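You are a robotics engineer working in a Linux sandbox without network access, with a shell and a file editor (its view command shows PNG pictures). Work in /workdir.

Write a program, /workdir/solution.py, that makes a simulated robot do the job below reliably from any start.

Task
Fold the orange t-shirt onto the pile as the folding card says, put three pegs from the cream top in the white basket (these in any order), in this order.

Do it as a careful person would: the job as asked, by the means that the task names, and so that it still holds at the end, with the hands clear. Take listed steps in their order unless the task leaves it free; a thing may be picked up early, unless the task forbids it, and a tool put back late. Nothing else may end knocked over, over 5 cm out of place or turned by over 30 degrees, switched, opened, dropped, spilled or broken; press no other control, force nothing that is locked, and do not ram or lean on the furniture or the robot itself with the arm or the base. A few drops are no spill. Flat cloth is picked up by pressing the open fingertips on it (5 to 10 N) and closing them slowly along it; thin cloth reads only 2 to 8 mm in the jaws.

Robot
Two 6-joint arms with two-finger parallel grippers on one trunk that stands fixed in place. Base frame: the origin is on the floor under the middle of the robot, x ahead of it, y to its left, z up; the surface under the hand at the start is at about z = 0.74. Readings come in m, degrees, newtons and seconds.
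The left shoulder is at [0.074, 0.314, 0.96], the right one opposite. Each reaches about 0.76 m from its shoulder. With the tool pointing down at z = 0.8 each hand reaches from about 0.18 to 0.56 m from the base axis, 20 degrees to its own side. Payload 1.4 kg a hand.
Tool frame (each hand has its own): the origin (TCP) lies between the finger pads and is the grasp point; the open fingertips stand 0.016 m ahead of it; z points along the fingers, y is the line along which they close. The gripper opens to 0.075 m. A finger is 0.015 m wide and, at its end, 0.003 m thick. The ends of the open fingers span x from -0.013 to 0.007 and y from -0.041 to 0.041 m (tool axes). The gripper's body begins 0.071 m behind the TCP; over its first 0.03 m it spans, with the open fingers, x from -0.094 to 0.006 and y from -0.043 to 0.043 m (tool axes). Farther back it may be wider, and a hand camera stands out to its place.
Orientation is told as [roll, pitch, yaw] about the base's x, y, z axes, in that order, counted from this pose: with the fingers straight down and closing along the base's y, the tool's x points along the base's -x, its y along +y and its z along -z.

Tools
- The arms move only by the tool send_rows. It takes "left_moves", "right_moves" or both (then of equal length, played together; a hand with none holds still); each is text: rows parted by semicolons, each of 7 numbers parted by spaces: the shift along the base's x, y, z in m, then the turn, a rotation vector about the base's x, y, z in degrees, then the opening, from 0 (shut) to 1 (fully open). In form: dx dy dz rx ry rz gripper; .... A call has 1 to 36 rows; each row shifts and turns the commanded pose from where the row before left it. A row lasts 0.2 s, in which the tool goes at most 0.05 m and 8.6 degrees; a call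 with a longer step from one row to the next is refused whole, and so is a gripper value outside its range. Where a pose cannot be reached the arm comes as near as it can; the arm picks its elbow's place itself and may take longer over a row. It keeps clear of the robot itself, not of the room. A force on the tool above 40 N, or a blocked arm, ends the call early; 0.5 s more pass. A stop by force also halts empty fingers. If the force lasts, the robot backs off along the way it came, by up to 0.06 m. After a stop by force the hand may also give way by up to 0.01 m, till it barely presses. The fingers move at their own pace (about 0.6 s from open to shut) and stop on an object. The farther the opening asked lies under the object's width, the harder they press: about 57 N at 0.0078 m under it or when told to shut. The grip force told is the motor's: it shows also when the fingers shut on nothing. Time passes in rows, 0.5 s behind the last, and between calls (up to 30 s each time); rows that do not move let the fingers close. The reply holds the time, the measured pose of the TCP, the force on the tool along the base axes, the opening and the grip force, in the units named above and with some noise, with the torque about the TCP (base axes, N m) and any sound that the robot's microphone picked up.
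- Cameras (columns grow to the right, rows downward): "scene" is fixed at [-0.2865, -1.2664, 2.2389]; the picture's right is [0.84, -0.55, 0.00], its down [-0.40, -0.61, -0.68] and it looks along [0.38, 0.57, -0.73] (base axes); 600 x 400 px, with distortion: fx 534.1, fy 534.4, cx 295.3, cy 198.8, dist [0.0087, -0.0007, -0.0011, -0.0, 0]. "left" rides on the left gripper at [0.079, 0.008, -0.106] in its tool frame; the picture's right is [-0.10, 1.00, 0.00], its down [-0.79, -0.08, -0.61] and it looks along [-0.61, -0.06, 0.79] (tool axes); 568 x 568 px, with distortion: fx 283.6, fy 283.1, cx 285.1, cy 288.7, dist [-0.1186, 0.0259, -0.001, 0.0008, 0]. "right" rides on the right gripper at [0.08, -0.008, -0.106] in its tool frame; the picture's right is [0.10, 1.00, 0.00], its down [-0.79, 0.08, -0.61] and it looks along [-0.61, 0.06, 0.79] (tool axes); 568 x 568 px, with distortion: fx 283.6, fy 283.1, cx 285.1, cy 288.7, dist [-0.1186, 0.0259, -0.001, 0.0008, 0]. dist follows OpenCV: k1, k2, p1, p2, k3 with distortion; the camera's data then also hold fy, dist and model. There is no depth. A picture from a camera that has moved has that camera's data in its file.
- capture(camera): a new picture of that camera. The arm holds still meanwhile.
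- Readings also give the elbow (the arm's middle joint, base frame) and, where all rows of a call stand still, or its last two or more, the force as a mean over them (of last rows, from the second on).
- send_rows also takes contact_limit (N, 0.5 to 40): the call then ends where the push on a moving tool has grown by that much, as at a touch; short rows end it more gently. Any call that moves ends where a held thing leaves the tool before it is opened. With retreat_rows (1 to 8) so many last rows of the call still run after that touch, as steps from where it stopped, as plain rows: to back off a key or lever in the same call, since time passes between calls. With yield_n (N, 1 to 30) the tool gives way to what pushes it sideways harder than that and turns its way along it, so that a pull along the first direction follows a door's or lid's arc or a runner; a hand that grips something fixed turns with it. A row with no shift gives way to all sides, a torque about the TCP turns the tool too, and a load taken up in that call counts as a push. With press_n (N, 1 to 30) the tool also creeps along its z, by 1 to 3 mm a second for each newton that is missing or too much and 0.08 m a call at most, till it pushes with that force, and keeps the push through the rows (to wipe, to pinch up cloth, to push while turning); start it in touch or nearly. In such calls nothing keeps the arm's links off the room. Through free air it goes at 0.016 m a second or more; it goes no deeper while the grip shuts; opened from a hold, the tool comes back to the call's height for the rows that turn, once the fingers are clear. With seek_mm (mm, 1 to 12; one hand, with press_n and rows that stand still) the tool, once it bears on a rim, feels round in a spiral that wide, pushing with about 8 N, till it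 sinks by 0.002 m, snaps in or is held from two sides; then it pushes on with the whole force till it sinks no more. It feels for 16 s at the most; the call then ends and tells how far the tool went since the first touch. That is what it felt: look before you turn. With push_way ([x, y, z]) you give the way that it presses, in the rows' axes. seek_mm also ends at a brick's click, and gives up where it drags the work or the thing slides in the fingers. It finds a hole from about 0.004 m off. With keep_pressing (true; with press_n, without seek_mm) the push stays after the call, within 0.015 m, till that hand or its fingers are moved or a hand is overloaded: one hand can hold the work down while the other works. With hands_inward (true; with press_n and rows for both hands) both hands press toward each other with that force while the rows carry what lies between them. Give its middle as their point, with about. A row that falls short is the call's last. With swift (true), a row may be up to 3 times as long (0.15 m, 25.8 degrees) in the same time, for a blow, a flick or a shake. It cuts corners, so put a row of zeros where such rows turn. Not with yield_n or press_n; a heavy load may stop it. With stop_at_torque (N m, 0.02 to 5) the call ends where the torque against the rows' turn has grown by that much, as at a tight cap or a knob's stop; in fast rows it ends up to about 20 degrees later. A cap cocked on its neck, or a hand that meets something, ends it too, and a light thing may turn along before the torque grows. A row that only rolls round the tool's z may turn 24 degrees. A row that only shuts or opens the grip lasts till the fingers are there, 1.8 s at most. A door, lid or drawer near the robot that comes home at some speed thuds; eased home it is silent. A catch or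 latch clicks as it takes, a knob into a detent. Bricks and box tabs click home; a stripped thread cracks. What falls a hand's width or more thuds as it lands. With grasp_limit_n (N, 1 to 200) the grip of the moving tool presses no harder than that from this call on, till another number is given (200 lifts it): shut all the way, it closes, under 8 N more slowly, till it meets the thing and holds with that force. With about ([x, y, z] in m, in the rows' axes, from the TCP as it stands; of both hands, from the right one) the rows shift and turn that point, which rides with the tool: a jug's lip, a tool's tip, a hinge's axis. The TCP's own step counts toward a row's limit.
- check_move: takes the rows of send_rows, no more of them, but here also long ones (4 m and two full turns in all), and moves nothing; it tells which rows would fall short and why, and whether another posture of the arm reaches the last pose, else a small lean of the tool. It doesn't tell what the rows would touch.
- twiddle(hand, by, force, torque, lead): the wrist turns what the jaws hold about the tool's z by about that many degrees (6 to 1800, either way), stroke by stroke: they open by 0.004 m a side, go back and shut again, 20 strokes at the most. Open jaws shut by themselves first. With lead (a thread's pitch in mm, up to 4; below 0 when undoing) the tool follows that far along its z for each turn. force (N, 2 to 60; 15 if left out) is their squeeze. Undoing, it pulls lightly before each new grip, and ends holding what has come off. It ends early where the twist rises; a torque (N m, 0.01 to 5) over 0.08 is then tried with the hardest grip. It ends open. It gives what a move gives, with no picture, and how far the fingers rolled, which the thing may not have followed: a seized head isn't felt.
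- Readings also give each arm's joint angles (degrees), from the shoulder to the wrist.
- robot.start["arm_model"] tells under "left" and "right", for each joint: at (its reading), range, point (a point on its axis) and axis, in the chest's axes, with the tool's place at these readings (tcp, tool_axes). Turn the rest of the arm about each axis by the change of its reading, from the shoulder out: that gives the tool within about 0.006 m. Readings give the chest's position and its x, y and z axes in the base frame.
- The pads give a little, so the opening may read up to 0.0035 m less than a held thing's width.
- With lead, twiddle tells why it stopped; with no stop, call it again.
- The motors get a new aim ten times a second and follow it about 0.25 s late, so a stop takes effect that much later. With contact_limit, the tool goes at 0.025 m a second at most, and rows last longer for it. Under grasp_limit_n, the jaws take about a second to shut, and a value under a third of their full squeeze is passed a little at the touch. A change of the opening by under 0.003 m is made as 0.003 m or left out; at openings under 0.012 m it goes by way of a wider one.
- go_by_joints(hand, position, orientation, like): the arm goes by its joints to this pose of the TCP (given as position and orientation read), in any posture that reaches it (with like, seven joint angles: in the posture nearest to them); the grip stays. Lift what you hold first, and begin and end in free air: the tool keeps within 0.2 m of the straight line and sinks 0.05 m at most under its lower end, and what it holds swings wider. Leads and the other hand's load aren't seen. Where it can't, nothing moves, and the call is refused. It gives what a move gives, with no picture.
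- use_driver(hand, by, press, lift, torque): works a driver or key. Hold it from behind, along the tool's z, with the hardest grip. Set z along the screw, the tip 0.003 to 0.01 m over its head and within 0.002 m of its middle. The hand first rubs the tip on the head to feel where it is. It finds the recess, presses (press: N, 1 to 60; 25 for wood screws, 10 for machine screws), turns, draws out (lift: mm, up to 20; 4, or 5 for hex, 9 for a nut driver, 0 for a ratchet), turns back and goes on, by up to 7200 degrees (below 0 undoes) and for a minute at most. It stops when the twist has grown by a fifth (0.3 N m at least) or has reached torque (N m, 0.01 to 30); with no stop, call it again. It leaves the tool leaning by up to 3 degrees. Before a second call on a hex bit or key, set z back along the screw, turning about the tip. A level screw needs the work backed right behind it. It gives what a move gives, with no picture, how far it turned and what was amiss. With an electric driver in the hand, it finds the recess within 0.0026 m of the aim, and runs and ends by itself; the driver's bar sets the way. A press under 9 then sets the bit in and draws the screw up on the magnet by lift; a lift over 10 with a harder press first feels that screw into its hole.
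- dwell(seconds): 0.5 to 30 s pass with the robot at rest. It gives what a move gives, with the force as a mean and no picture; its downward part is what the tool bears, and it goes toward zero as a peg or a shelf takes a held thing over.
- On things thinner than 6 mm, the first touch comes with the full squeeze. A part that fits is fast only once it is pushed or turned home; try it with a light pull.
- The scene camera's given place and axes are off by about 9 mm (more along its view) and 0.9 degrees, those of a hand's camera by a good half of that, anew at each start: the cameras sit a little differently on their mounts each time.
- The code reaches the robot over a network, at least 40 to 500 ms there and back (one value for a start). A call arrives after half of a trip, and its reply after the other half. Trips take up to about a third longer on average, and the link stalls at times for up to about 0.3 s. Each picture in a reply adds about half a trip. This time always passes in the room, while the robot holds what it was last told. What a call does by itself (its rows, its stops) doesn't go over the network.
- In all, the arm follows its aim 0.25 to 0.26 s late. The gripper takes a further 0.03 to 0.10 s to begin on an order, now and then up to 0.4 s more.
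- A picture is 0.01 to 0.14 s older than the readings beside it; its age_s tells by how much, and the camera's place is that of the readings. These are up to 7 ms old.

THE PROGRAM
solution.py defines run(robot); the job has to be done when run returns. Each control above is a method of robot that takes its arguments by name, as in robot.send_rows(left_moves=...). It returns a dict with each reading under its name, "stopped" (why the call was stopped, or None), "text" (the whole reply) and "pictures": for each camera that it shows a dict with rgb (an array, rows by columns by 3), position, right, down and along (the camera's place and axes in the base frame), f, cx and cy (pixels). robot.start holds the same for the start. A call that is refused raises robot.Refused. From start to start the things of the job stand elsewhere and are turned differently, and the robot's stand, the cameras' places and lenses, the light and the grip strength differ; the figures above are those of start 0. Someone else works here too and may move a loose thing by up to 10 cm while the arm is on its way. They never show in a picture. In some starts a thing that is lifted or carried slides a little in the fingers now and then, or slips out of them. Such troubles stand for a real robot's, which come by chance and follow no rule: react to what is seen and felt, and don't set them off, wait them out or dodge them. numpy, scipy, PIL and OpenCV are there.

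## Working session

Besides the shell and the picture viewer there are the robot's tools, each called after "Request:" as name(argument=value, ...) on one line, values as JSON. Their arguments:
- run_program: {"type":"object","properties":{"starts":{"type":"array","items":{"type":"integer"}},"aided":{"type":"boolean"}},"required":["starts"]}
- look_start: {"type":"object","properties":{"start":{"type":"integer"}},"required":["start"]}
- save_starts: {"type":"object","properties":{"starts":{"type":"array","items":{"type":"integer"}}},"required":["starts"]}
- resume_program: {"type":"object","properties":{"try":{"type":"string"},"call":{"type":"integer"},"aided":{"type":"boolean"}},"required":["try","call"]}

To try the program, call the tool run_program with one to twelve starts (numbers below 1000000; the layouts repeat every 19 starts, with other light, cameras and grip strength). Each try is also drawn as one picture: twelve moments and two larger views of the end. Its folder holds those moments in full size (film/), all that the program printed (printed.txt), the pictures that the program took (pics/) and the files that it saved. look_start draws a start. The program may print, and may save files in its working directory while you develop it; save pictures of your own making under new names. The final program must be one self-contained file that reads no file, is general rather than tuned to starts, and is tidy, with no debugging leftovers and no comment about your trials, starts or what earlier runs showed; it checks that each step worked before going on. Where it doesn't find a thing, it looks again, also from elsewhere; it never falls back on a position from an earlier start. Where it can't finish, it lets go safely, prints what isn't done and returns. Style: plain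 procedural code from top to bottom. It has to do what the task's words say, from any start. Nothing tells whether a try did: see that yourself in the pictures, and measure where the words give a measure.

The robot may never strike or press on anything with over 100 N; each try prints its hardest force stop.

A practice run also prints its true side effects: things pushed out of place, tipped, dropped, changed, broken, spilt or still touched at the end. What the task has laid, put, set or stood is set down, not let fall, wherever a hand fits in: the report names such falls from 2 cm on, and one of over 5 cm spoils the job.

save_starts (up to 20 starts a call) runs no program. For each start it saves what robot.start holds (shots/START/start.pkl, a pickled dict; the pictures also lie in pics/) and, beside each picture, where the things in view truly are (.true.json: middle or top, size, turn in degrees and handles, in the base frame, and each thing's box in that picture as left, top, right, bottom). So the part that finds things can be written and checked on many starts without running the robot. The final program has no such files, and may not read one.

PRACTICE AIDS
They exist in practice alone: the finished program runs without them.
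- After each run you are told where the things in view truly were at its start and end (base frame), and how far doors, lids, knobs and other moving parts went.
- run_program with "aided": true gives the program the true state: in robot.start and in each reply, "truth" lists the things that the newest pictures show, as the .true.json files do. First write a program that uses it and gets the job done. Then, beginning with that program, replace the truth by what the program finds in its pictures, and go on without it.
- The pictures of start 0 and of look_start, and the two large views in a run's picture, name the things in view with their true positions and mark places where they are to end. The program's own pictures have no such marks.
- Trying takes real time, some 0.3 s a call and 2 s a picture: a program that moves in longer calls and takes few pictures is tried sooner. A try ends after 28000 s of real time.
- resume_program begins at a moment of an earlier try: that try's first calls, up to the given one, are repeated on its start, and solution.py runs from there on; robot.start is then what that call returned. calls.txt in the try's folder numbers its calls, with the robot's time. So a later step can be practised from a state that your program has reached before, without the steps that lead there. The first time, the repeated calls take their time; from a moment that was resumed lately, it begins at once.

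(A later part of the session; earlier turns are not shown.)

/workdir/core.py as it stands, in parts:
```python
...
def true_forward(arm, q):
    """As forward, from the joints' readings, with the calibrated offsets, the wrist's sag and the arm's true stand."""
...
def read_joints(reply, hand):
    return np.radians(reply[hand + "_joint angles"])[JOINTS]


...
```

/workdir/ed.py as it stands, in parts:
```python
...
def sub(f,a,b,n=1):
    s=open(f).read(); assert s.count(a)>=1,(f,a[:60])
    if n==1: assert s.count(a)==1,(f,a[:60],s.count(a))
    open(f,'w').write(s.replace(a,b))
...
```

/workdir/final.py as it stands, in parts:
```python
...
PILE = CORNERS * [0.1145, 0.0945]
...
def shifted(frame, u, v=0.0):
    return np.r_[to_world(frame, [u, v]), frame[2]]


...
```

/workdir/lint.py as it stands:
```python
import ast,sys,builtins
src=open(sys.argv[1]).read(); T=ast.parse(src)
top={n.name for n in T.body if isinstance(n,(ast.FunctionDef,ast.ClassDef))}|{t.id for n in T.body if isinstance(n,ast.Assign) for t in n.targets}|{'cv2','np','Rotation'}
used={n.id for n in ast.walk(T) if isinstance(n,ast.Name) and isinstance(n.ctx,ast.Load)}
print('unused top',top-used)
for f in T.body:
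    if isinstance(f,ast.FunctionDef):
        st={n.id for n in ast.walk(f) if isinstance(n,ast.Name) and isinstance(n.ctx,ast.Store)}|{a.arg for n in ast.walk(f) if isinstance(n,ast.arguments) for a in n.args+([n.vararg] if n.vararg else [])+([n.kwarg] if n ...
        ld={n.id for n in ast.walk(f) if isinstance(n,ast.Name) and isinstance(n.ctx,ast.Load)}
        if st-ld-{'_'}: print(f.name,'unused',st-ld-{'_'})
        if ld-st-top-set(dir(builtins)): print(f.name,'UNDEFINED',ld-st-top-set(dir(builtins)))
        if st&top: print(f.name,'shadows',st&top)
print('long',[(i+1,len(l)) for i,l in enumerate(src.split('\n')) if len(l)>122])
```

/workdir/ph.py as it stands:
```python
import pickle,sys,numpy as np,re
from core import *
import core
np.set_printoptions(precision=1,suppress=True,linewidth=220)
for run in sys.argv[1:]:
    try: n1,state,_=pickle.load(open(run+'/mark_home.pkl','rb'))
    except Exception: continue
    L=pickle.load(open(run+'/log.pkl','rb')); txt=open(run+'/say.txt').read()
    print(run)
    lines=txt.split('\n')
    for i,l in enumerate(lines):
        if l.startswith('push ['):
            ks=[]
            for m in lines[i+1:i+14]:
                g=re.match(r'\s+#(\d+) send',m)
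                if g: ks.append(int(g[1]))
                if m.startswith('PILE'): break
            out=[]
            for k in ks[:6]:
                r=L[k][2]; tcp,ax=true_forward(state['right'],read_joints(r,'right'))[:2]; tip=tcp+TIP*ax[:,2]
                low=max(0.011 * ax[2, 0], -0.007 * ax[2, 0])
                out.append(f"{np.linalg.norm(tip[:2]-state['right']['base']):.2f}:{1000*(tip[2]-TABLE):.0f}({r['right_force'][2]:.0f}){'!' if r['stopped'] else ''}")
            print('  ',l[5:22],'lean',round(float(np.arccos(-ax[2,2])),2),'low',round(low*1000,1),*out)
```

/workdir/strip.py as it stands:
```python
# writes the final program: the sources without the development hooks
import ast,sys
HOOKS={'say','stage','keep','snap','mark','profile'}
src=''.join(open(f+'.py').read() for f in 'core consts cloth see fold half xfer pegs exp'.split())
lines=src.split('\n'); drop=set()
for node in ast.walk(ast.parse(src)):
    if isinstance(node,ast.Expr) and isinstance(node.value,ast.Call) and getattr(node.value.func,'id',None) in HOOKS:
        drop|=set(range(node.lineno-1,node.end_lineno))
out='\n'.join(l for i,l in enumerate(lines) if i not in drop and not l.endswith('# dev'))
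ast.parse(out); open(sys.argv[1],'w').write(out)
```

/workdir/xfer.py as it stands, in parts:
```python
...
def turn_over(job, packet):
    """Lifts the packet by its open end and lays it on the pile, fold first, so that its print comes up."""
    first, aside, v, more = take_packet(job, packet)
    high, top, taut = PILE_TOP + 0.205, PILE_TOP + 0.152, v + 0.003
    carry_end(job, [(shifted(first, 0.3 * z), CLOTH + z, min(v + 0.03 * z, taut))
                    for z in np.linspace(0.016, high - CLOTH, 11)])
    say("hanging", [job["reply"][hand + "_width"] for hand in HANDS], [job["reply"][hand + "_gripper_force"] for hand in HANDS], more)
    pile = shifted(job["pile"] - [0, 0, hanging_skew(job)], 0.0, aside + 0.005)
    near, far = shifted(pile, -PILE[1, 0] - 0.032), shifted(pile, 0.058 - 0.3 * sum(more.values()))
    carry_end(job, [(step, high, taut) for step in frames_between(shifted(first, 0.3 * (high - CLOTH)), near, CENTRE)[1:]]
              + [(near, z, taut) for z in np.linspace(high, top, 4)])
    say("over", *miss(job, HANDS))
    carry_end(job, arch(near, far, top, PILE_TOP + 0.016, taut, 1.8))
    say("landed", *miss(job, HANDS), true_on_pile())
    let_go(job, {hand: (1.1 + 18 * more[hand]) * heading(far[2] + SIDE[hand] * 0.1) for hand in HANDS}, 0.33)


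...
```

```bash
cd /workdir; grep -B14 -A14 "#157 " runs/034_start214/say.txt | sed -e 's/the force on the tool passed its limit.*measured one | r/LIMIT | r/' | cut -c1-200; python3 ph.py runs/034*; python3 - <<'E'
import pickle
L=pickle.load(open('/workdir/runs/034_start214/log.pkl','rb'))
for k in (156,157): print(L[k][1]); print(L[k][2]['text'][:900])
E
```

```text
  #148 send_rows [] t=315.1 wall=1741 stop=None | r [0.4413, -0.3323, 0.7639] F[3.5, 2.0, -1.7] w0.0752 0.2
pushed r [ 1.6  1.3 -4.5] rot [-0.2 -0.6 -0. ] -1.7 10
  #149 send_rows [] t=316.7 wall=1756 stop=None | r [0.4429, -0.3944, 0.7623] F[3.2, 2.3, -1.7] w0.0752 0.1
pushed r [-0.5  2.3 -3.6] rot [-0.4 -0.6 -0.4] -1.7 8
  #150 send_rows [] t=318.5 wall=1761 stop=None | r [0.4446, -0.3653, 0.8511] F[-1.1, -0.2, -2.0] w0.0752 0.1
  #151 send_rows [] t=323.2 wall=1765 stop=None | r [0.414, -0.5, 0.9836] F[-4.7, 2.6, -1.6] w0.0752 0.0
PILE [ 0.4405 -0.4943  0.0079] [ -1.7597   4.6345 -22.9809] error [  5.0316   8.4735 -13.8774] 0.8314605 stack (array([-2.,  1.]), -3.0)
push [0.1236 0.0839] [[0.0, 6.0], [0.0, 0.0]] [0.3315 0.6475]
  #153 send_rows [] t=327.9 wall=1771 stop=None | r [0.4156, -0.3575, 0.8497] F[4.5, 0.3, -1.8] w0.0752 0.1
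  #154 send_rows [] t=329.5 wall=1773 stop=None | r [0.4117, -0.357, 0.7653] F[0.2, -0.8, 1.2] w0.0752 0.0
  #155 send_rows [] t=331.0 wall=1778 stop=None | r [0.4214, -0.3889, 0.7648] F[-0.6, 0.6, 1.8] w0.0752 0.1
pushed r [ 2.6 -0.6  1.4] rot [ 0.1  0.2 -0.6] 1.8 13
  #156 send_rows [] t=332.6 wall=1800 stop=None | r [0.4277, -0.4498, 0.7662] F[-3.7, 3.0, 6.0] w0.0752 0.1
pushed r [6.4 3.  4.5] rot [-0.1 -0.1 -0.5] 6.0 14
  #157 send_rows [] t=334.1 wall=1816 stop=stopped in row 4 (right hand): LIMIT | r [0.4341, -0.4798, 0.7684] F[0.4, -0.8, 0.2] w0.0752 0.0
  #158 send_rows [] t=335.5 wall=1833 stop=None | r [0.4182, -0.5111, 0.76] F[-3.7, 2.1, 2.2] w0.0752 0.0
pushed r [-6.8  6.1 -2. ] rot [ 1.   0.5 -0.2] 2.2 7
  #159 send_rows [] t=337.3 wall=1844 stop=None | r [0.4234, -0.4858, 0.8515] F[0.0, -0.4, -2.7] w0.0752 0.0
  #160 send_rows [] t=340.6 wall=1848 stop=None | r [0.376, -0.5982, 1.0012] F[-4.7, 3.1, -3.9] w0.0752 0.1
PILE [ 0.461  -0.6155  0.1579] [6.2048 1.5706 0.3085] error [ 7.1161  5.9188 -3.4628] 0.7670146 stack (array([ 0., 11.]), -4.0)
HOME [10.7333 -2.9369 23.1788] true [ 12.9633  -1.397  -34.9066] ([-17.0, 0.0], 10, -43, 'top', 30)
MARK home call 161
  #162 send_rows [] t=342.9 wall=1852 stop=None | l [0.2716, 0.234, 1.008] F[-2.7, 1.0, -3.4] w0.0752 0.0 | r [0.2878, -0.6221, 1.0126] F[2.8, -2.8, 1.3] w0.0752 0.0
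  #165 send_rows [] t=346.1 wall=1858 stop=None | l [0.424, 0.3106, 0.9798] F[-4.7, -1.0, -2.1] w0.0752 0.1 | r [0.434, -0.6946, 0.9847] F[-4.1, 2.6, -1.1] w0.0752 0.1
basket seen [0.736 0.228 0.   ] 0.5993607 [   -8.         0.     -1658.0628]
  #168 send_rows [] t=349.7 wall=1864 stop=None | l [0.62, 0.2412, 0.875] F[-4.2, 1.7, 0.4] w0.0752 0.1
basket seen [0.744  0.244  1.5708] 0.66559595 [   8.       16.     1570.7963]
ROUND 0 [0.744  0.244  1.5708] [array([0.4508, 0.4385, 2.8163]), array([0.4523, 0.1456, 0.977 ]), array([ 0.2428, -0.6047, -2.9712])] 3
  #170 send_rows [] t=353.2 wall=1870 stop=None | l [0.2628, 0.2601, 0.9939] F[2.3, 0.4, 1.7] w0.0752 0.0 | r [0.2769, -0.4931, 0.996] F[1.9, -2.6, 1.3] w0.0752 0.0
runs/034_start200
   [ 0.1291 -0.2359] lean 0.29 low 3.1 0.38:103(2) 0.38:18(2) 0.37:10(-2) 0.38:12(-1) 0.40:17(2) 0.40:100(-1)
   [ 0.1347 -0.0063] lean 0.29 low 3.2 0.36:102(1) 0.36:18(2) 0.36:11(-2) 0.36:12(-2) 0.38:8(-1) 0.37:101(-2)
   [0.1427 0.2532] [ lean 0.68 low 4.4 0.33:99(-1) 0.32:16(1) 0.34:12(2) 0.37:9(2) 0.41:8(2) 0.39:103(-2)
runs/034_start211
   [ 0.1127 -0.1454] lean 0.29 low 3.2 0.38:98(1) 0.38:14(3) 0.39:14(-1) 0.41:10(3) 0.43:12(1) 0.42:96(-2)
   [ 0.1119 -0.1892] lean 0.3 low 3.2 0.41:94(-0) 0.41:15(2) 0.43:13(2) 0.46:10(2) 0.48:9(1) 0.47:94(-2)
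   [ 0.109  -0.1977] lean 0.31 low 3.4 0.47:101(1) 0.46:17(2) 0.48:13(2) 0.52:10(1) 0.55:12(1) 0.53:92(-2)
runs/034_start214
   [ 0.1234 -0.1021] lean 0.29 low 3.1 0.41:101(1) 0.41:15(2) 0.40:8(-2) 0.40:10(-2) 0.40:9(-2) 0.40:95(-2)
   [ 0.1238 -0.0232] lean 0.29 low 3.2 0.38:98(2) 0.38:14(2) 0.38:9(-1) 0.38:10(-2) 0.40:8(-2) 0.39:96(-2)
   [0.1236 0.0839] [ lean 0.65 low 4.2 0.36:96(-2) 0.36:13(1) 0.37:13(2) 0.40:14(6) 0.42:16(0)! 0.42:7(2)
runs/034_start215
   [ 0.1318 -0.1824] lean 0.29 low 2.8 0.50:105(0) 0.50:16(1) 0.49:14(0) 0.49:18(0) 0.48:15(2) 0.48:96(-2)
   [ 0.1301 -0.2388] lean 0.3 low 2.9 0.49:103(-1) 0.49:20(1) 0.48:14(-2) 0.48:7(-2) 0.49:14(-1) 0.49:101(-2)
runs/034_start222
   [0.1175 0.0296] [ lean 0.29 low 3.1 0.42:102(1) 0.41:18(2) 0.40:8(-2) 0.38:9(-1) 0.38:10(-2) 0.38:97(-2)
   [ 0.1216 -0.0826] lean 0.29 low 3.1 0.39:100(1) 0.39:16(2) 0.39:10(-2) 0.40:9(-2) 0.41:10(-0) 0.41:98(-2)
   [ 0.1276 -0.1561] lean 0.3 low 3.2 0.41:100(1) 0.40:15(1) 0.42:15(1) 0.44:12(1) 0.46:10(1) 0.46:96(-2)
runs/034_start226
   [ 0.1438 -0.2637] lean 0.3 low 3.1 0.48:102(1) 0.48:17(1) 0.47:8(-2) 0.49:19(0) 0.50:24(3) 0.49:97(-2)
   [ 0.0778 -0.0688] lean 0.29 low 3.1 0.47:103(1) 0.46:17(1) 0.46:8(-2) 0.46:9(-3) 0.47:9(-1) 0.47:96(-2)
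   [ 0.0655 -0.115 ] lean 0.3 low 3.2 0.48:102(-0) 0.48:18(1) 0.48:8(-2) 0.50:23(2) 0.51:26(5) 0.50:96(-1)
{'right_moves': '0.00033 -0.01584 -0.00205 -0.01830 -0.07347 0.61956 1.00000; 0.00051 -0.01586 -0.00077 -0.02442 -0.06995 0.61892 1.00000; 0.00065 -0.01587 -0.00044 -0.02981 -0.06550 0.61809 1.00000; 0.00622 -0.01722 0.00287 -0.22274 -0.80262 0.61699 1.00000'}
t: 332.6
left_position: [0.2631, 0.2592, 0.9946]
left_orientation: [-2.9, 5.2, -3.8]
left_force: [1.1, 0.2, -0.4]
left_moment: [-0.02, -0.05, -0.03]
left_width: 0.0752
left_gripper_force: 0.1
left_joint angles: [7.9, -0.2, 0.0, 102.7, 82.5, 86.8, 4.1]
left_elbow: [0.079, 0.297, 1.2239]
right_position: [0.4277, -0.4498, 0.7662]
right_orientation: [0.4, -38.1, -82.7]
right_force: [-3.7, 3.0, 6.0]
right_moment: [-0.03, -0.05, 0.03]
right_width: 0.0752
right_gripper_force: 0.1
right_joint angles: [-13.0, 35.0, 0.0, 114.6, 14.8, 125.2, 64.6]
right_elbow: [0.227, -0.3378, 1.1761]
right joints allow a turn about the tool's z of: [50.0, -190.0]
chest position: [-0.0002, -0.0001, 0.96]
chest axes: [[1.0, 0.0, 0.0001], [0.0, 1.0, -0.0001], [-0.0001, 0.0001, 1.0]]
{'right_moves': '0.00384 -0.01697 -0.00006 -0.20110 -0.46028 0.61527 1.00000; 0.00093 -0.01619 0.00013 -0.09939 -0.03042 0.61381 1.00000; 0.00105 -0.01616 0.00011 -0.09889 -0.02280 0.61268 1.00000; 0.00117 -0.01612 0.00009 -0.09745 -0.01561 0.61157 1.00000'}
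t: 334.1
left_position: [0.2632, 0.2588, 0.9946]
left_orientation: [-2.9, 5.2, -3.9]
left_force: [0.3, 0.3, 0.3]
left_moment: [-0.02, 0.01, -0.01]
left_width: 0.0752
left_gripper_force: 0.1
left_joint angles: [7.9, -0.2, 0.0, 102.6, 82.5, 86.7, 4.0]
left_elbow: [0.079, 0.297, 1.2239]
right_position: [0.4341, -0.4798, 0.7684]
right_orientation: [1.9, -38.3, -82.4]
right_force: [0.4, -0.8, 0.2]
right_moment: [0.02, -0.04, 0.01]
right_width: 0.0752
right_gripper_force: 0.0
right_joint angles: [-17.4, 35.5, 0.0, 113.5, 10.5, 123.2, 58.1]
right_elbow: [0.2263, -0.3519, 1.1749]
right joints allow a turn about the tool's z of: [50.0, -180.0]
chest position: [-0.0001, -0.0002, 0.96]
chest axes: [[1.0, 0.0, 0.0], [0.0, 1.0, 0.0], [0.0, 0.0, 1.0]]
stops so far: 1, the hardest at 40 N
stopped in row 4 (right hand): the force on the tool passed its limit at 40 N (the readings are from after the stop
```

```bash
cd /workdir; python3 - <<'E'
import pickle,glob,numpy as np
from core import *
np.set_printoptions(precision=3,suppress=True,linewidth=200)
L=pickle.load(open('/workdir/runs/034_start214/log.pkl','rb')); n,job,_=pickle.load(open('/workdir/runs/034_start214/mark_home.pkl','rb'))
print(np.degrees(job['right']['range']))
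for k in range(153,160):
    r=L[k][2]; tcp,tool,P,D=true_forward(job['right'],read_joints(r,'right')); print(k,r['right_joint angles'],r['right_force'],r['right_moment'],'wrist pts',P[3],P[4],P[5])
print(L[157][2]['text'][880:])
for run in sorted(glob.glob('runs/029*')+glob.glob('runs/03[0124]*')):
    L=pickle.load(open(run+'/log.pkl','rb'))
    for k,(nm,kw,r) in enumerate(L):
        if nm=='send_rows' and 'right_moves' in kw and r['right_position'][2]<.79 and r['right_orientation'][1]<-33 and r['right_orientation'][2]<-50 and r['right_width']>.07: print(run[5:],k,r['right_joint angles'],r['right_force'],r['right_position'],bool(r['stopped']))
E
```

```text
[[-148.  173.]
 [ -88.  118.]
 [   2.  175.]
 [ -88.   88.]
 [   2.  178.]
 [-118.  118.]]
153 [1.2, 23.5, 0.0, 108.5, 45.4, 126.9, 85.0] [4.5, 0.3, -1.8] [0.07, 0.06, 0.02] wrist pts [ 0.408 -0.291  1.082] [ 0.45  -0.291  1.01 ] [ 0.412 -0.312  0.98 ]
154 [1.4, 34.5, 0.0, 114.6, 29.3, 127.3, 86.1] [0.2, -0.8, 1.2] [0.05, 0.07, -0.01] wrist pts [ 0.408 -0.29   0.999] [ 0.449 -0.289  0.926] [ 0.411 -0.312  0.897]
155 [-3.7, 34.9, 0.0, 114.3, 24.2, 127.1, 78.9] [-0.6, 0.6, 1.8] [-0.07, 0.04, -0.07] wrist pts [ 0.408 -0.321  0.997] [ 0.455 -0.324  0.928] [ 0.418 -0.343  0.896]
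156 [-13.0, 35.0, 0.0, 114.6, 14.8, 125.2, 64.6] [-3.7, 3.0, 6.0] [-0.03, -0.05, 0.03] wrist pts [ 0.399 -0.376  0.996] [ 0.455 -0.389  0.935] [ 0.42  -0.401  0.897]
157 [-17.4, 35.5, 0.0, 113.5, 10.5, 123.2, 58.1] [0.4, -0.8, 0.2] [0.02, -0.04, 0.01] wrist pts [ 0.396 -0.402  0.996] [ 0.455 -0.421  0.94 ] [ 0.423 -0.431  0.899]
158 [-22.5, 36.8, 0.0, 113.9, 7.5, 121.6, 52.0] [-3.7, 2.1, 2.2] [-0.01, 0.04, -0.03] wrist pts [ 0.385 -0.431  0.988] [ 0.443 -0.455  0.933] [ 0.412 -0.462  0.891]
159 [-18.8, 22.6, 0.0, 111.2, 24.6, 122.7, 56.2] [0.0, -0.4, -2.7] [0.06, -0.01, 0.08] wrist pts [ 0.382 -0.406  1.077] [ 0.442 -0.427  1.022] [ 0.411 -0.436  0.98 ]
 from after the stop); the commanded pose is now the measured one
029_start78 142 [-4.6, 48.9, 0.0, 85.2, 39.1, 126.7, 77.3] [-1.6, 1.2, 6.8] [0.508, -0.4009, 0.7732] False
029_start78 143 [-7.2, 50.5, 0.0, 82.3, 37.4, 125.9, 72.2] [-4.1, 8.4, 17.9] [0.519, -0.422, 0.7731] False
029_start78 144 [-15.1, 59.9, 0.0, 63.8, 43.5, 125.6, 71.4] [-4.6, 6.5, 13.2] [0.5491, -0.4974, 0.7758] False
029_start78 145 [-20.3, 68.5, 0.0, 46.5, 50.6, 125.9, 72.8] [-5.6, 5.5, 11.1] [0.5618, -0.5534, 0.7782] False
029_start91 148 [-2.2, 30.3, 0.0, 123.6, 18.2, 128.9, 80.8] [-0.1, -0.9, 1.8] [0.3966, -0.3837, 0.7645] False
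029_start91 149 [-7.2, 30.5, 0.0, 121.2, 15.9, 128.7, 75.0] [-3.0, 2.5, 2.9] [0.4092, -0.4152, 0.7726] False
029_start91 150 [-18.3, 30.9, 0.0, 121.0, 4.8, 124.8, 56.0] [-2.5, 2.3, 5.5] [0.4126, -0.4849, 0.7762] False
029_start91 151 [-23.0, 32.4, 0.0, 118.4, 1.5, 122.1, 49.3] [1.4, -1.7, -0.1] [0.4193, -0.5178, 0.7786] True
029_start91 152 [-25.6, 33.1, 0.0, 118.8, -0.5, 121.0, 45.4] [-3.2, 3.0, 4.8] [0.4101, -0.5332, 0.7738] False
030_start83 133 [3.6, 40.3, 0.0, 104.9, 23.2, 125.0, 72.9] [0.9, 0.3, 2.1] [0.4773, -0.3345, 0.7624] False
030_start83 134 [-0.3, 41.0, 0.0, 102.3, 20.9, 124.6, 68.1] [-4.6, -0.6, 2.5] [0.4956, -0.3635, 0.7692] False
030_start83 135 [-7.7, 44.1, 0.0, 95.8, 19.1, 123.0, 59.1] [-4.8, 1.8, 3.2] [0.518, -0.4214, 0.7742] False
030_start83 136 [-14.5, 48.9, 0.0, 86.6, 18.7, 121.1, 51.9] [-4.9, 3.7, 5.4] [0.5405, -0.482, 0.7776] False
030_start85 165 [-1.1, 36.2, 0.0, 111.7, 30.7, 131.5, 89.6] [1.1, 0.3, 1.3] [0.4205, -0.3841, 0.7699] False
030_start85 166 [-6.0, 36.1, 0.0, 111.8, 25.8, 131.6, 84.1] [2.9, -0.1, 0.5] [0.4267, -0.4165, 0.7707] False
030_start85 167 [-15.4, 36.3, 0.0, 111.9, 17.4, 130.1, 70.7] [-3.3, 3.6, 5.3] [0.4246, -0.4786, 0.7717] False
030_start85 168 [-24.4, 38.4, 0.0, 107.9, 11.6, 127.4, 58.6] [-3.9, 2.5, 3.4] [0.4261, -0.5447, 0.7758] False
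031_start105 144 [-0.5, 24.3, 0.0, 132.7, 13.9, 125.1, 75.2] [0.9, -0.2, 1.5] [0.3648, -0.3637, 0.7655] False
031_start105 145 [-6.4, 27.4, 0.0, 130.9, 7.8, 124.5, 67.3] [-4.0, 1.6, 3.6] [0.379, -0.3968, 0.7577] False
031_start105 146 [-9.5, 27.3, 0.0, 131.6, 3.4, 122.9, 61.9] [-0.6, -0.6, 0.5] [0.383, -0.4123, 0.758] True
031_start105 147 [-18.5, 27.3, 0.0, 132.1, -3.4, 117.5, 47.6] [-4.5, 8.5, 10.6] [0.3793, -0.4572, 0.7581] False
031_start105 148 [-29.7, 31.7, 0.0, 125.6, -8.8, 111.0, 31.2] [-3.2, 1.3, 2.3] [0.3891, -0.5317, 0.7596] False
031_start109 143 [3.4, 40.1, 0.0, 104.5, 23.0, 126.9, 72.6] [0.7, 0.2, 1.4] [0.481, -0.3413, 0.7672] False
031_start109 144 [-0.6, 42.5, 0.0, 102.4, 19.0, 126.6, 67.4] [-5.9, 0.8, 2.4] [0.4956, -0.3711, 0.7616] False
031_start109 145 [-9.2, 45.9, 0.0, 95.8, 17.1, 124.0, 58.6] [-4.8, 0.8, 1.1] [0.5151, -0.4364, 0.7632] False
031_start109 146 [-17.0, 51.7, 0.0, 85.1, 17.6, 121.6, 51.0] [-5.2, 1.6, 1.6] [0.5352, -0.506, 0.7636] False
031_start110 147 [1.7, 30.1, 0.0, 122.2, 23.4, 129.3, 85.3] [0.3, 0.9, 2.1] [0.3953, -0.3612, 0.7694] False
031_start110 148 [-3.3, 32.7, 0.0, 120.7, 17.6, 129.4, 78.3] [-1.1, 2.3, 5.2] [0.4083, -0.3924, 0.7618] False
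031_start110 149 [-15.3, 32.4, 0.0, 120.9, 7.3, 126.0, 61.3] [-3.0, 1.9, 1.5] [0.4109, -0.4646, 0.7658] False
031_start110 150 [-25.6, 35.7, 0.0, 115.9, 1.3, 121.4, 46.6] [-4.3, 2.7, 2.5] [0.4155, -0.536, 0.767] False
031_start119 156 [1.1, 30.8, 0.0, 121.4, 23.0, 127.2, 81.4] [0.5, -0.8, 2.4] [0.3966, -0.3598, 0.7658] False
031_start119 157 [-3.9, 33.0, 0.0, 120.4, 17.6, 127.2, 75.3] [-2.3, -0.2, 2.9] [0.4069, -0.3905, 0.7584] False
031_start119 158 [-14.4, 33.4, 0.0, 119.7, 9.3, 124.1, 60.4] [-4.1, 1.0, 3.2] [0.4124, -0.454, 0.7602] False
031_start119 159 [-23.5, 36.6, 0.0, 114.7, 4.5, 120.2, 47.9] [-3.6, 2.4, 2.2] [0.4201, -0.5171, 0.7607] False
032_start116 157 [-5.1, 52.2, 0.0, 80.0, 42.7, 126.0, 80.9] [-0.5, -0.1, 2.2] [0.5171, -0.4033, 0.7683] False
032_start116 158 [-8.8, 53.0, 0.0, 79.4, 39.1, 125.8, 76.0] [-5.2, 0.0, 1.8] [0.5212, -0.4348, 0.7655] False
032_start116 159 [-15.2, 59.3, 0.0, 65.7, 44.6, 125.0, 74.7] [-5.7, 3.0, 3.4] [0.5392, -0.4935, 0.771] False
032_start116 160 [-21.8, 67.8, 0.0, 48.0, 52.1, 124.7, 73.7] [-6.6, 5.0, 5.2] [0.5465, -0.5592, 0.7747] False
032_start138 169 [-1.6, 31.5, 0.0, 121.0, 21.9, 126.7, 80.3] [-0.4, -0.4, 2.3] [0.3981, -0.374, 0.7627] False
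032_start138 170 [-6.5, 32.7, 0.0, 119.0, 18.0, 126.5, 73.7] [-4.1, 1.5, 2.9] [0.4115, -0.405, 0.7634] False
032_start138 171 [-16.7, 34.2, 0.0, 118.3, 8.5, 123.1, 58.6] [-3.2, 2.0, 2.4] [0.4159, -0.4687, 0.7601] False
032_start138 172 [-23.8, 36.0, 0.0, 115.1, 4.8, 119.8, 48.5] [-3.8, 2.8, 2.0] [0.4183, -0.5168, 0.7619] False
034_start200 144 [4.1, 29.4, 0.0, 123.0, 25.7, 126.1, 87.3] [0.0, -0.8, 1.4] [0.3854, -0.3394, 0.7664] False
034_start200 145 [-1.6, 30.7, 0.0, 122.4, 20.0, 126.2, 79.8] [0.1, 1.6, 1.9] [0.3976, -0.3729, 0.7624] False
034_start200 146 [-16.8, 30.2, 0.0, 126.1, 1.3, 120.8, 53.0] [-0.9, 2.2, 2.5] [0.3996, -0.4601, 0.761] False
034_start200 147 [-27.7, 33.7, 0.0, 121.4, -5.7, 113.2, 35.0] [-3.2, 2.6, 2.5] [0.4067, -0.5298, 0.7606] False
034_start214 154 [1.4, 34.5, 0.0, 114.6, 29.3, 127.3, 86.1] [0.2, -0.8, 1.2] [0.4117, -0.357, 0.7653] False
034_start214 155 [-3.7, 34.9, 0.0, 114.3, 24.2, 127.1, 78.9] [-0.6, 0.6, 1.8] [0.4214, -0.3889, 0.7648] False
034_start214 156 [-13.0, 35.0, 0.0, 114.6, 14.8, 125.2, 64.6] [-3.7, 3.0, 6.0] [0.4277, -0.4498, 0.7662] False
034_start214 157 [-17.4, 35.5, 0.0, 113.5, 10.5, 123.2, 58.1] [0.4, -0.8, 0.2] [0.4341, -0.4798, 0.7684] True
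034_start214 158 [-22.5, 36.8, 0.0, 113.9, 7.5, 121.6, 52.0] [-3.7, 2.1, 2.2] [0.4182, -0.5111, 0.76] False
```

```bash
cd /workdir; for r in 200 214 211; do echo == $r; grep -E "^(resting left|felt|lowered|set down|basket seen)" runs/034_start$r/say.txt | cut -c1-130; done; awk '/^resting left/{n++} n>=6' runs/034_start200/say.txt | sed -e 's/| r .*//' | cut -c1-150 | head -24; python3 - <<'E'
import pickle
L=pickle.load(open('/workdir/runs/034_start200/log.pkl','rb'))
import re
for k,(n,kw,r) in enumerate(L):
    if k>160 and re.search('sound|thud|heard|click',r.get('text','')): print(k,[l for l in r['text'].split('\n') if re.search('sound|thud|heard|click',l)])
E
```

```text
== 200
basket seen [0.712  0.26   1.4835] 0.7464798 [ 0. -8.  0.]
basket seen [0.712  0.26   1.4835] 0.8124351 [0. 0. 0.]
felt False [1.3789 0.9681 0.8729]
basket seen [0.72   0.26   1.3963] 0.55716336 [  8.       0.     -87.2665]
resting left 0.04050000000000032 (array([0.6964, 0.2642, 0.7495]), 'lean', 40, 'yaw', -3)
basket seen [0.712  0.26   1.4835] 0.53502166 [-8.      0.     87.2665]
resting left 0.036000000000000316 (array([0.699 , 0.2491, 0.7495]), 'lean', 40, 'yaw', -5)
felt True [ 8.0535  0.1906 -1.1876]
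lowered [ 8.0535  0.1906 -1.1876]
set down [12.8841 -0.1985 -1.0064]
felt False [ 2.3547 -0.2597  1.0236]
basket seen [0.712  0.26   1.3963] 0.5518926 [  0.       0.     -87.2665]
resting left 0.17910761864089636 (array([0.6828, 0.3017, 0.7483]), 'lean', 36, 'yaw', 0)
basket seen [0.712  0.26   1.4835] 0.7126198 [ 0.      0.     87.2665]
felt True [ 9.2446 -1.0206  5.8382]
lowered [ 9.2446 -1.0206  5.8382]
set down [10.2544 -0.9716  0.048 ]
felt False [ 2.2421 -1.3658  7.4425]
felt False [6.2156 2.0178 2.776 ]
lowered [6.2156 2.0178 2.776 ]
set down [6.2156 2.0178 2.776 ]
felt False [ 0.8394 -0.3571  0.7542]
basket seen [0.712  0.252  1.3963] 0.5624239 [  0.      -8.     -87.2665]
resting left 0.48406833524722676 (array([0.6606, 0.2367, 0.759 ]), 'lean', 33, 'yaw', 17)
basket seen [0.712  0.252  1.4835] 0.6637351 [ 0.      0.     87.2665]
felt True [30.2688 -2.7073 31.262 ]
felt True [34.793  -5.3497 21.5627]
felt True [32.9439 -3.8667 16.5893]
lowered [32.9439 -3.8667 16.5893]
set down [22.0869 -2.8329 11.5089]
basket seen [0.712  0.268  1.5708] 0.6617428 [ 0.     16.     87.2665]
basket seen [0.72   0.268  1.5708] 0.7391496 [8. 0. 0.]
== 214
basket seen [0.736 0.228 0.   ] 0.5993607 [   -8.         0.     -1658.0628]
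basket seen [0.744  0.244  1.5708] 0.66559595 [   8.       16.     1570.7963]
felt False [3.1037 2.2786 2.7532]
basket seen [0.744  0.252  2.9671] 0.5177383 [   0.        8.     1396.2634]
resting left 0.40225200752696677 (array([0.7204, 0.2562, 0.7587]), 'lean', 49, 'yaw', -4)
basket seen [0.768  0.244  1.5708] 0.6083864 [   24.        -8.     -1396.2634]
resting left 0.5210234892647856 (array([0.732 , 0.244 , 0.7612]), 'lean', 52, 'yaw', -5)
felt True [7.4186 1.2452 1.4539]
lowered [7.4186 1.2452 1.4539]
set down [ 8.4036 -0.0882 -0.3056]
felt False [-0.9577  2.0388  0.2179]
basket seen [0.76   0.244  1.5708] 0.56647104 [-8.  0.  0.]
resting left 0.5830718945684163 (array([0.724 , 0.256 , 0.7642]), 'lean', 49, 'yaw', -4)
basket seen [0.768  0.244  1.5708] 0.64517367 [8. 0. 0.]
resting left 0.6193579506293958 (array([0.732 , 0.256 , 0.7644]), 'lean', 52, 'yaw', -4)
felt True [11.2168 -1.4546  7.4886]
lowered [11.2168 -1.4546  7.4886]
set down [ 9.5903 -0.0786 -0.0419]
felt False [ 0.3313 -2.6664  2.2176]
felt False [5.0219 1.147  1.2255]
lowered [5.0219 1.147  1.2255]
set down [2.7916 3.2401 1.6094]
felt False [ 2.1846 -0.2831 -1.1385]
basket seen [0.752  0.244  1.5708] 0.5349121 [-16.   0.   0.]
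resting left 0.4962732673778308 (array([0.716, 0.196, 0.759]), 'lean', 49, 'yaw', -9)
basket seen [0.76   0.244  1.5708] 0.55572265 [8. 0. 0.]
resting left 0.5840224322735192 (array([0.724 , 0.244 , 0.7643]), 'lean', 49, 'yaw', -5)
felt True [ 6.8349 -5.0442  1.2573]
lowered [ 6.8349 -5.0442  1.2573]
set down [ 7.2876 -5.196  -2.3182]
basket seen [0.728 0.228 0.   ] 0.57549363 [  -32.       -16.     -1570.7963]
basket seen [0.736  0.244  1.5708] 0.6141119 [   8.       16.     1570.7963]
== 211
basket seen [0.696  0.044  1.1345] 0.62519467 [   8.        8.     -174.5329]
basket seen [0.696 0.036 1.309] 0.74080235 [  0.      -8.     174.5329]
felt False [ 1.0139  0.7005 -1.6983]
basket seen [0.696 0.028 1.309] 0.43925813 [ 0. -8.  0.]
resting left 0.20786713299391732 (array([0.6821, 0.069 , 0.7519]), 'lean', 46, 'yaw', -20)
basket seen [0.696 0.044 1.309] 0.548011 [ 0. 16.  0.]
resting left 0.17036713299391734 (array([0.6728, 0.0502, 0.7519]), 'lean', 46, 'yaw', -22)
felt True [ 3.638  -0.0911 -2.9459]
lowered [ 3.638  -0.0911 -2.9459]
set down [ 6.3183 -1.1727 -2.576 ]
felt False [ 1.7375 -2.9198 -0.6224]
basket seen [0.696 0.036 1.309] 0.46175823 [ 0. -8.  0.]
resting left 0.33645786694682567 (array([0.6519, 0.0105, 0.7557]), 'lean', 45, 'yaw', -26)
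basket seen [0.696 0.044 1.309] 0.4262965 [0. 8. 0.]
resting left 0.3724578669468289 (array([0.6488, 0.007 , 0.7557]), 'lean', 45, 'yaw', -27)
felt True [ 1.5066 -2.622  -5.4521]
lowered [ 1.5066 -2.622  -5.4521]
set down [ 2.7035 -3.2171 -5.3607]
felt False [-1.0558 -1.0396  3.208 ]
basket seen [0.696  0.044  1.1345] 0.60250616 [   0.        0.     -174.5329]
basket seen [0.696 0.036 1.309] 0.7320608 [  0.      -8.     174.5329]
felt False [ 0.4513 -0.3173  3.3387]
felt False [0.6792 0.9151 0.6467]
lowered [0.6792 0.9151 0.6467]
set down [0.6792 0.9151 0.6467]
felt False [-0.0476 -1.6564 -0.0517]
basket seen [0.688 0.036 1.309] 0.41631284 [-8.  0.  0.]
resting left 0.5127543813343477 (array([0.6532, 0.0453, 0.7638]), 'lean', 43, 'yaw', -23)
basket seen [0.696 0.044 1.309] 0.49357834 [8. 8. 0.]
resting left 0.4772880490672804 (array([0.6736, 0.0997, 0.759 ]), 'lean', 45, 'yaw', 5)
felt True [ 5.3801  0.2833 -3.0079]
lowered [ 5.3801  0.2833 -3.0079]
set down [ 7.2214  0.5346 -2.7365]
basket seen [0.68  0.036 1.309] 0.6713964 [-16.  -8.   0.]
basket seen [0.688 0.044 1.309] 0.7563995 [8. 8. 0.]
```

```bash
cd /workdir; python3 - <<'E'
from ed import *
sub('xfer.py','shifted(pile, -PILE[1, 0] - 0.032), shifted(pile, 0.058 -','shifted(pile, -PILE[1, 0] - 0.03), shifted(pile, 0.06 -')
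E
python3 strip.py final.py; python3 lint.py final.py; wc -l final.py; cat see.py fold.py | grep -v -E "^\s*(say|keep|mark|stage|snap)\(" 
```

```text
unused top {'run'}
long []
1910 final.py


# ---------------------------------------------------------------- finding the pile, the basket and the pegs

def tint(view):
    """How much bluer each pixel is than the cream table top."""
    if "tint" not in view:
        r, g, b = np.moveaxis(np.log(smooth(view) + 4), -1, 0)
        blue = b - (r + g) / 2
        view["tint"] = blue - np.percentile(blue[bare_mask(view) > 0], 30)
    return view["tint"]


def white_votes(view):
    bare = cv2.erode(bare_mask(view), np.ones((7, 7), np.uint8))
    return np.clip((cv2.GaussianBlur(tint(view), (0, 0), 1.5) - 0.055) / 0.03, -1, 1) * bare - orange_mask(view)


def blue_things(view, z=TABLE):
    """Each blue thing that the picture shows on this level: its frame, its half length and half width."""
    blue = (tint(view) > 0.55) & (smooth(view)[..., 2] > 1.15 * smooth(view)[..., 1])
    _, labels, stats, _ = cv2.connectedComponentsWithStats(
        cv2.morphologyEx(blue.astype(np.uint8), cv2.MORPH_CLOSE, np.ones((5, 5), np.uint8)))
    things = []
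    for label, (left, top, width, height, area) in enumerate(stats[1:], 1):
        if area < 40 or min(left, top) < 2 or left + width > labels.shape[1] - 2 or top + height > labels.shape[0] - 2:
            continue
        points = on_level(view, sight_lines(view, np.argwhere(labels == label)[:, ::-1]), z + 0.007)[:, :2]
        frame = np.r_[points.mean(0), bearing(np.linalg.eigh(np.cov(points.T))[1][:, 1])]
        low, high = np.percentile(to_frame(frame, points), [0.5, 99.5], axis=0)
        if np.linalg.norm(at(frame, z) - view["place"]) < 0.7:
            things.append((np.r_[to_world(frame, (low + high) / 2), frame[2]], (high - low) / 2))
    return things


def find_pegs(views):
    """The pegs' frames, best seen first, and the other blue things."""
    things = [thing for view in views for thing in blue_things(view)]
    others = [(frame, half) for frame, half in things if 0.03 < half[1] and half[0] < 0.12]
    pegs = []
    for frame, half in sorted(things, key=lambda thing: abs(thing[1][0] - PEG[0]) + abs(thing[1][1] - PEG[1])):
        known = others + [(peg, PEG) for peg in pegs]
        if 0.018 < half[0] < 0.052 and half[1] < 0.022 and clearance(known, frame[None, :2]) > 0.01:
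            pegs.append(frame)
    return pegs, others


def look_around(job, round_):
    """Pictures of the table to the left and to the right of the shirt's first place; other ones in each round."""
    y = to_world(job["first"], MIDDLE)[1]
    sides = {"left": min(y + 0.5, 0.42), "right": y - 0.42}
    views = []
    for x, z, inward, yaw in (((0.29, 1.0, 0.04, 0.0), (0.44, 0.97, -0.04, 0.0)),
                              ((0.3, 1.0, 0.2, 0.0), (0.36, 0.98, -0.02, -0.45)))[round_ % 2]:
        travel(job, {hand: within_reach(job, hand, np.array([x, sides[hand] - SIDE[hand] * inward, z]),
                                        tool_axes(SIDE[hand] * yaw)) + (1.0,) for hand in HANDS})
        views += [look(job, hand) for hand in HANDS]
    return views


def find_basket(job, views):
    """The basket's frame and how well it is seen. The cards behind the pile are white too and are left out."""
    cards = to_world(np.r_[to_world(job["first"], MIDDLE), 0], [[-2, -0.1], [2, -0.1], [2, -2], [-2, -2]])
    return find_shape(views, white_votes, BASKET, range(0, 180, 5), BASKET_RIM, cards)


def find_pile(views, shirt_outline):
    """The pile's rough frame, its collar pointing away from the robot, and how well it is seen."""
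    return find_shape(views, orange_votes, PILE, range(-45, 46, 5), TABLE + 0.025, shirt_outline)


def find_things(job, shirt):
    """Finds the pile, the basket and the pegs."""
    views = []
    for round_ in range(2):
        views += look_around(job, round_)
        pile, pile_seen = find_pile(views, to_world(shirt, OUTLINE))
        job["pile"] = track(views, pile, PILE, heights=PILE_HEIGHTS)
        job["basket"], basket_seen = find_basket(job, views)
        job["pegs"], job["others"] = find_pegs(views)
        if pile_seen > 0.55 and basket_seen > 0.65 and len(job["pegs"]) >= 3:
            break
    if pile_seen < 0.4:
        raise Trouble("the pile is not to be seen")


def things_on_table(job):
    return [(job["pile"], PILE[1]), (job["basket"], BASKET[1])] + [(peg, PEG) for peg in job["pegs"]] + job["others"]


# ---------------------------------------------------------------- finding the shirt

def find_shirt(job):
    """The flat shirt's rough frame and the pictures that show it."""
    views = []
    for x, y, z, yaw, lean in ((0.3, 0.195, 1.02, 0.35, 0.25), (0.36, 0.3, 1.04, 0.0, 0.35),
                               (0.28, 0.36, 1.04, 0.7, 0.3)):
        views += visit(job, {hand: ([x, SIDE[hand] * y - 0.075, z], -SIDE[hand] * yaw - 0.05, lean) for hand in HANDS})
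        shirt, seen = find_shape(views, orange_votes, OUTLINE, range(0, 360, 5), CLOTH)
        if seen > 0.5:
            return shirt, views
    raise Trouble("the t-shirt is not to be seen")


def survey(job):
    """Finds the flat shirt and calibrates arms and cameras on it."""
    shirt, views = find_shirt(job)
    shirt = calibrate(job, views, shirt)[0]
    x, y = to_world(shirt, [0.23, 0.0])
    for dx, dy, z, yaw, lean in ((-0.10, 0.36, 0.98, 1.2, 0.2), (0.0, 0.2, 0.87, 1.0, 0.2), (-0.13, 0.15, 0.86, 0.0, 0.0),
                                 (-0.12, 0.16, 0.93, -0.5, 0.0)):
        views += visit(job, {hand: ([x + dx, y + SIDE[hand] * dy, z], -SIDE[hand] * yaw, lean) for hand in HANDS})
        if yaw > 1.1:
            views.append(look(job, "scene"))
    shirt = calibrate(job, views, shirt)[0]
    spots = {hand: within_reach(job, hand, at([x - 0.08, y + SIDE[hand] * 0.12], CLOTH), tool_axes(0.0))
             for hand in HANDS}
    touch_down(job, {hand: (tip[:2], axes, 0.0) for hand, (tip, axes) in spots.items()}, 8.0)
    for _ in range(3):
        light = [hand for hand in HANDS if job["reply"][hand + "_force"][2] < 6.5]
        if light:
            play(job, {hand: [(job[hand]["goal"][0] - 0.008 * UP, job[hand]["goal"][1], 0.0, 8.0)] for hand in light})
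    shirt, agreeing = calibrate(job, views, shirt, [(hand, read_joints(job["reply"], hand)) for hand in HANDS])
    lift_off(job, HANDS, 0.12)
    if agreeing < 400:
        raise Trouble("the t-shirt does not lie flat")
    job["first"], job["edge"] = shirt, to_world(shirt, OUTLINE)[:, 0].min() - 0.02
    return shirt


# ---------------------------------------------------------------- folding the sides in

# For the hem's corner and the sleeve's tip:
#   spot, inward, slants: where to pinch, which way to move in where that fails, and the yaws to try, best first
#   hold, least: how far from the spot the pinch truly holds the cloth, and how wide the jaws then read at least
#   along: the stretch of the shirt's length that this part covers
#   crease, near, slanted: how far out the crease is to lie, and how much farther on the near side and per slant
#   rest, mirror: how high the fingers let go, and how far they turn a slanted pinch back on the way
HEM_GRASP = {"spot": np.array([0.013, 0.1525]), "inward": np.array([0.0, -1.0]), "slants": (0.0, 0.2, -0.2, 0.4, -0.4),
             "hold": np.array([0.001, -0.032]), "least": 0.002, "along": (-0.02, 0.2),
             "crease": 0.085, "near": 0.006, "slanted": 0.0, "rest": 0.007, "mirror": 2.0}
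SLEEVE_GRASP = {"spot": np.array([0.3335, 0.2385]), "inward": np.array([-0.7, -0.7]),
                "slants": (0.28, 0.0, 0.5, -0.26, 0.7, -0.52),
                "hold": np.array([0.003, -0.0385]), "least": THINNEST, "along": (0.24, 0.44),
                "crease": 0.098, "near": 0.0, "slanted": 0.035, "rest": 0.016, "mirror": 0.0}


def near_side(shirt):
    return np.sign(to_frame(shirt, np.zeros(2))[1])


def flap_parts(shirt):
    """Which hand takes the hem's corner and which the sleeve's tip."""
    return dict(zip(HANDS, (SLEEVE_GRASP, HEM_GRASP) if np.sin(shirt[2]) > 0 else (HEM_GRASP, SLEEVE_GRASP)))


def flap_grasp(job, shirt, side, hand, part, deeper):
    """The pinch nearest to the hem's corner or the sleeve's tip, and at least so deep, that the hand reaches."""
    best = (np.inf, None)
    end = to_world(shirt, (part["spot"] + part["hold"]) * [1, -side] + [0, side * (2 * part["crease"] - 0.04)])
    for inset in np.arange(deeper, 0.06, 0.004):
        xy = to_world(shirt, (part["spot"] + inset * part["inward"]) * [1, side])
        for slant in part["slants"]:
            cost = 40 * inset + 0.7 * abs(slant - part["slants"][0])
            found = level_pinch(job, hand, xy, shirt[2] - side * slant, end) if cost < best[0] else None
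            if found and cost + found[0] < best[0]:
                inward = found[1][:2, 1] * np.sign(found[1][:2, 1] @ (to_world(shirt, MIDDLE) - xy))
                best = (cost + found[0], (xy, rolled(found[1], inward, 0.05), PINCH))
                note = (hand, inset, slant, "lean", round(np.degrees(found[0])), "yaw", round(np.degrees(bearing(found[1][:, 1])) - 90))  # dev
    if best[1] is None:
        raise Trouble("a side of the t-shirt is out of reach")
    return best[1]


def fold_over(job, shirt, side, parts):
    """Lifts these parts of one side and lays them over onto the back; returns the frame that the shirt is drawn to."""
    places = pinch(job, {hand: part["least"] for hand, part in parts.items()},
                   lambda hand, deeper: flap_grasp(job, shirt, side, hand, parts[hand], deeper))
    if places is None:
        return shirt
    flip, onward = np.array([1, side]), -side * heading(shirt[2] + np.pi / 2)
    paths, strokes = {hand: [] for hand in parts}, {}
    for hand, part in parts.items():
        start, spot = (to_frame(shirt, point) * flip for point in (true_pose(job, hand)[0], places[hand][0]))
        yaw = bearing(places[hand][1][:, 1]) - np.pi / 2
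        slant = -side * wrap(yaw - shirt[2], np.pi) - part["slants"][0]
        crease = part["crease"] + (part["near"] if side == near_side(shirt) else 0.0) + part["slanted"] * max(slant, 0.0)
        held, axis, upright = spot + part["hold"], crease + 0.010, tool_axes(yaw + side * part["mirror"] * slant)
        for t in np.linspace(0.2, np.pi, 14):
            share = t / np.pi
            r = (start[1] - axis) * (1 - share) + max(held[1] - crease, 0.02) * share
            uv = np.array([start[0] * (1 - share) + held[0] * share, axis + r * np.cos(t)])
            z = 0.007 + (0.7 * (1 - 0.28 * share) * r + 0.008) * np.sin(t) + (part["rest"] - 0.007) * share ** 3
            axes = between((0, places[hand][1], 0), (0, upright, 0), share)[1]
            tip = at(to_world(shirt, uv * flip), CLOTH + z)
            paths[hand].append(within_reach(job, hand, tip, within_roll(job, hand, tip, axes), 0.8) + (0.0,))
        strokes[hand] = onward * min(1 + 30 * (part["spot"][1] - spot[1]), 1.6)
    carry(job, paths)
    trim(job, [hand for hand in parts if shortfall(job, hand)[2] < 0], 0.8 * UP)
    let_go(job, strokes)
    return shirt - np.r_[0.008 * onward, 0]


def unfolded_parts(views, shirt, side):
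    """The parts of this side that still lie outside the crease, each with its outermost spot."""
    parts = {}
    for hand, part in flap_parts(shirt).items():
        points = grid(shirt, part["along"], sorted((side * 0.13, side * (part["spot"][1] + 0.02))), 0.004)
        votes = sum(sample(view, orange_votes(view), points, CLOTH + 0.005) for view in views)
        uv = to_frame(shirt, points[votes > 0.5]) * [1, side]
        if len(uv) > 30:
            spot = uv[np.argmax(uv @ [-0.2 * (part is HEM_GRASP), 1])] + [0.01 * (part is HEM_GRASP), -0.014]
            parts[hand] = dict(part, spot=spot, inward=np.array([0.0, -1.0]))
    return parts


def fold_side(job, shirt, side, outline, sides=None):
    """Folds this side in till nothing of it lies outside; the shirt is then known by these sides of the outline."""
    parts = flap_parts(shirt)
    for _ in range(3):
        shirt = fold_over(job, shirt, side, parts)
        views = overview(job, to_world(shirt, MIDDLE))
        shirt = track(views, shirt, outline, sides)
        parts = unfolded_parts(views, shirt, side)
        if not parts:
            return shirt, views
        if len(parts) == 1:
            park(job, [hand for hand in HANDS if hand not in parts])
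    raise Trouble("a side of the t-shirt does not stay folded in")


def place_for_far_flap(job, shirt, side, shape):
    """A free place for the shirt, as near to the robot as can be, where both hands reach its far side."""
    home, square, best = to_world(shirt, MIDDLE), np.sign(np.sin(shirt[2])) * np.pi / 2, (np.inf, None)
    points, things = filled(shape), things_on_table(job)
    for swing in (0.0, 0.12, 0.24, 0.36):
        for y in home[1] + np.arange(-0.04, 0.201, 0.02):
            frame = frame_at([0.0, y], shirt[2] + wrap(square * (1 + swing / (np.pi / 2)) - shirt[2]))
            frame[0] += max(job["edge"] + 0.005, 0.218) - to_world(frame, shape)[:, 0].min()
            far = max(np.linalg.norm(to_world(frame, part["spot"] * [1, -side]) - job[hand]["base"])
                      for hand, part in flap_parts(frame).items())
            cost = (8 * max(far - 0.55, 0.0) + 0.6 * abs(y - home[1]) + 0.5 * swing
                    + max(crowding(job, things, to_world(step, points)) for step in ((frame + shirt) / 2, frame)))
            best = min(best, (cost, frame), key=cost_of)
    return best[1]


def measure_strip(views, shirt):
    """The frame of the shirt with both sides folded in, from the middle of its hem along its middle line."""
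    return centred(views, track(views, shirt, STRIP, heights=STRIP_HEIGHTS), (0.02, 0.4))[0]


def fold_sides(job, shirt):
    """Folds the near side in, draws the shirt nearer and folds the far side in."""
    views = overview(job, to_world(shirt, MIDDLE))
    shirt = track(views, find_near(job, views, shirt, OUTLINE, CLOTH), OUTLINE)
    side = near_side(shirt)
    rest = clip_outline(OUTLINE, side, 0.04)
    flat_sides = sides_within(rest, side, 0.04)
    shirt, views = fold_side(job, shirt, side, rest, flat_sides)
    near = fold_line(views, shirt, side)
    goal = place_for_far_flap(job, shirt, side, clip_outline(OUTLINE, side, HALF_WIDTH))
    spots = {hand: 0.34 if part is SLEEVE_GRASP else 0.05 for hand, part in flap_parts(shirt).items()}
    holds = {hand: ([u, side * (near(u) - 0.03)], -SIDE[hand], 0.0) for hand, u in spots.items()}
    slide(job, holds, frames_between(shirt, goal))
    shirt = track(overview(job, to_world(goal, MIDDLE)), goal, rest, flat_sides)
    shirt, views = fold_side(job, shirt, -side, STRIP)
    strip = measure_strip(views, shirt)
    return strip
```

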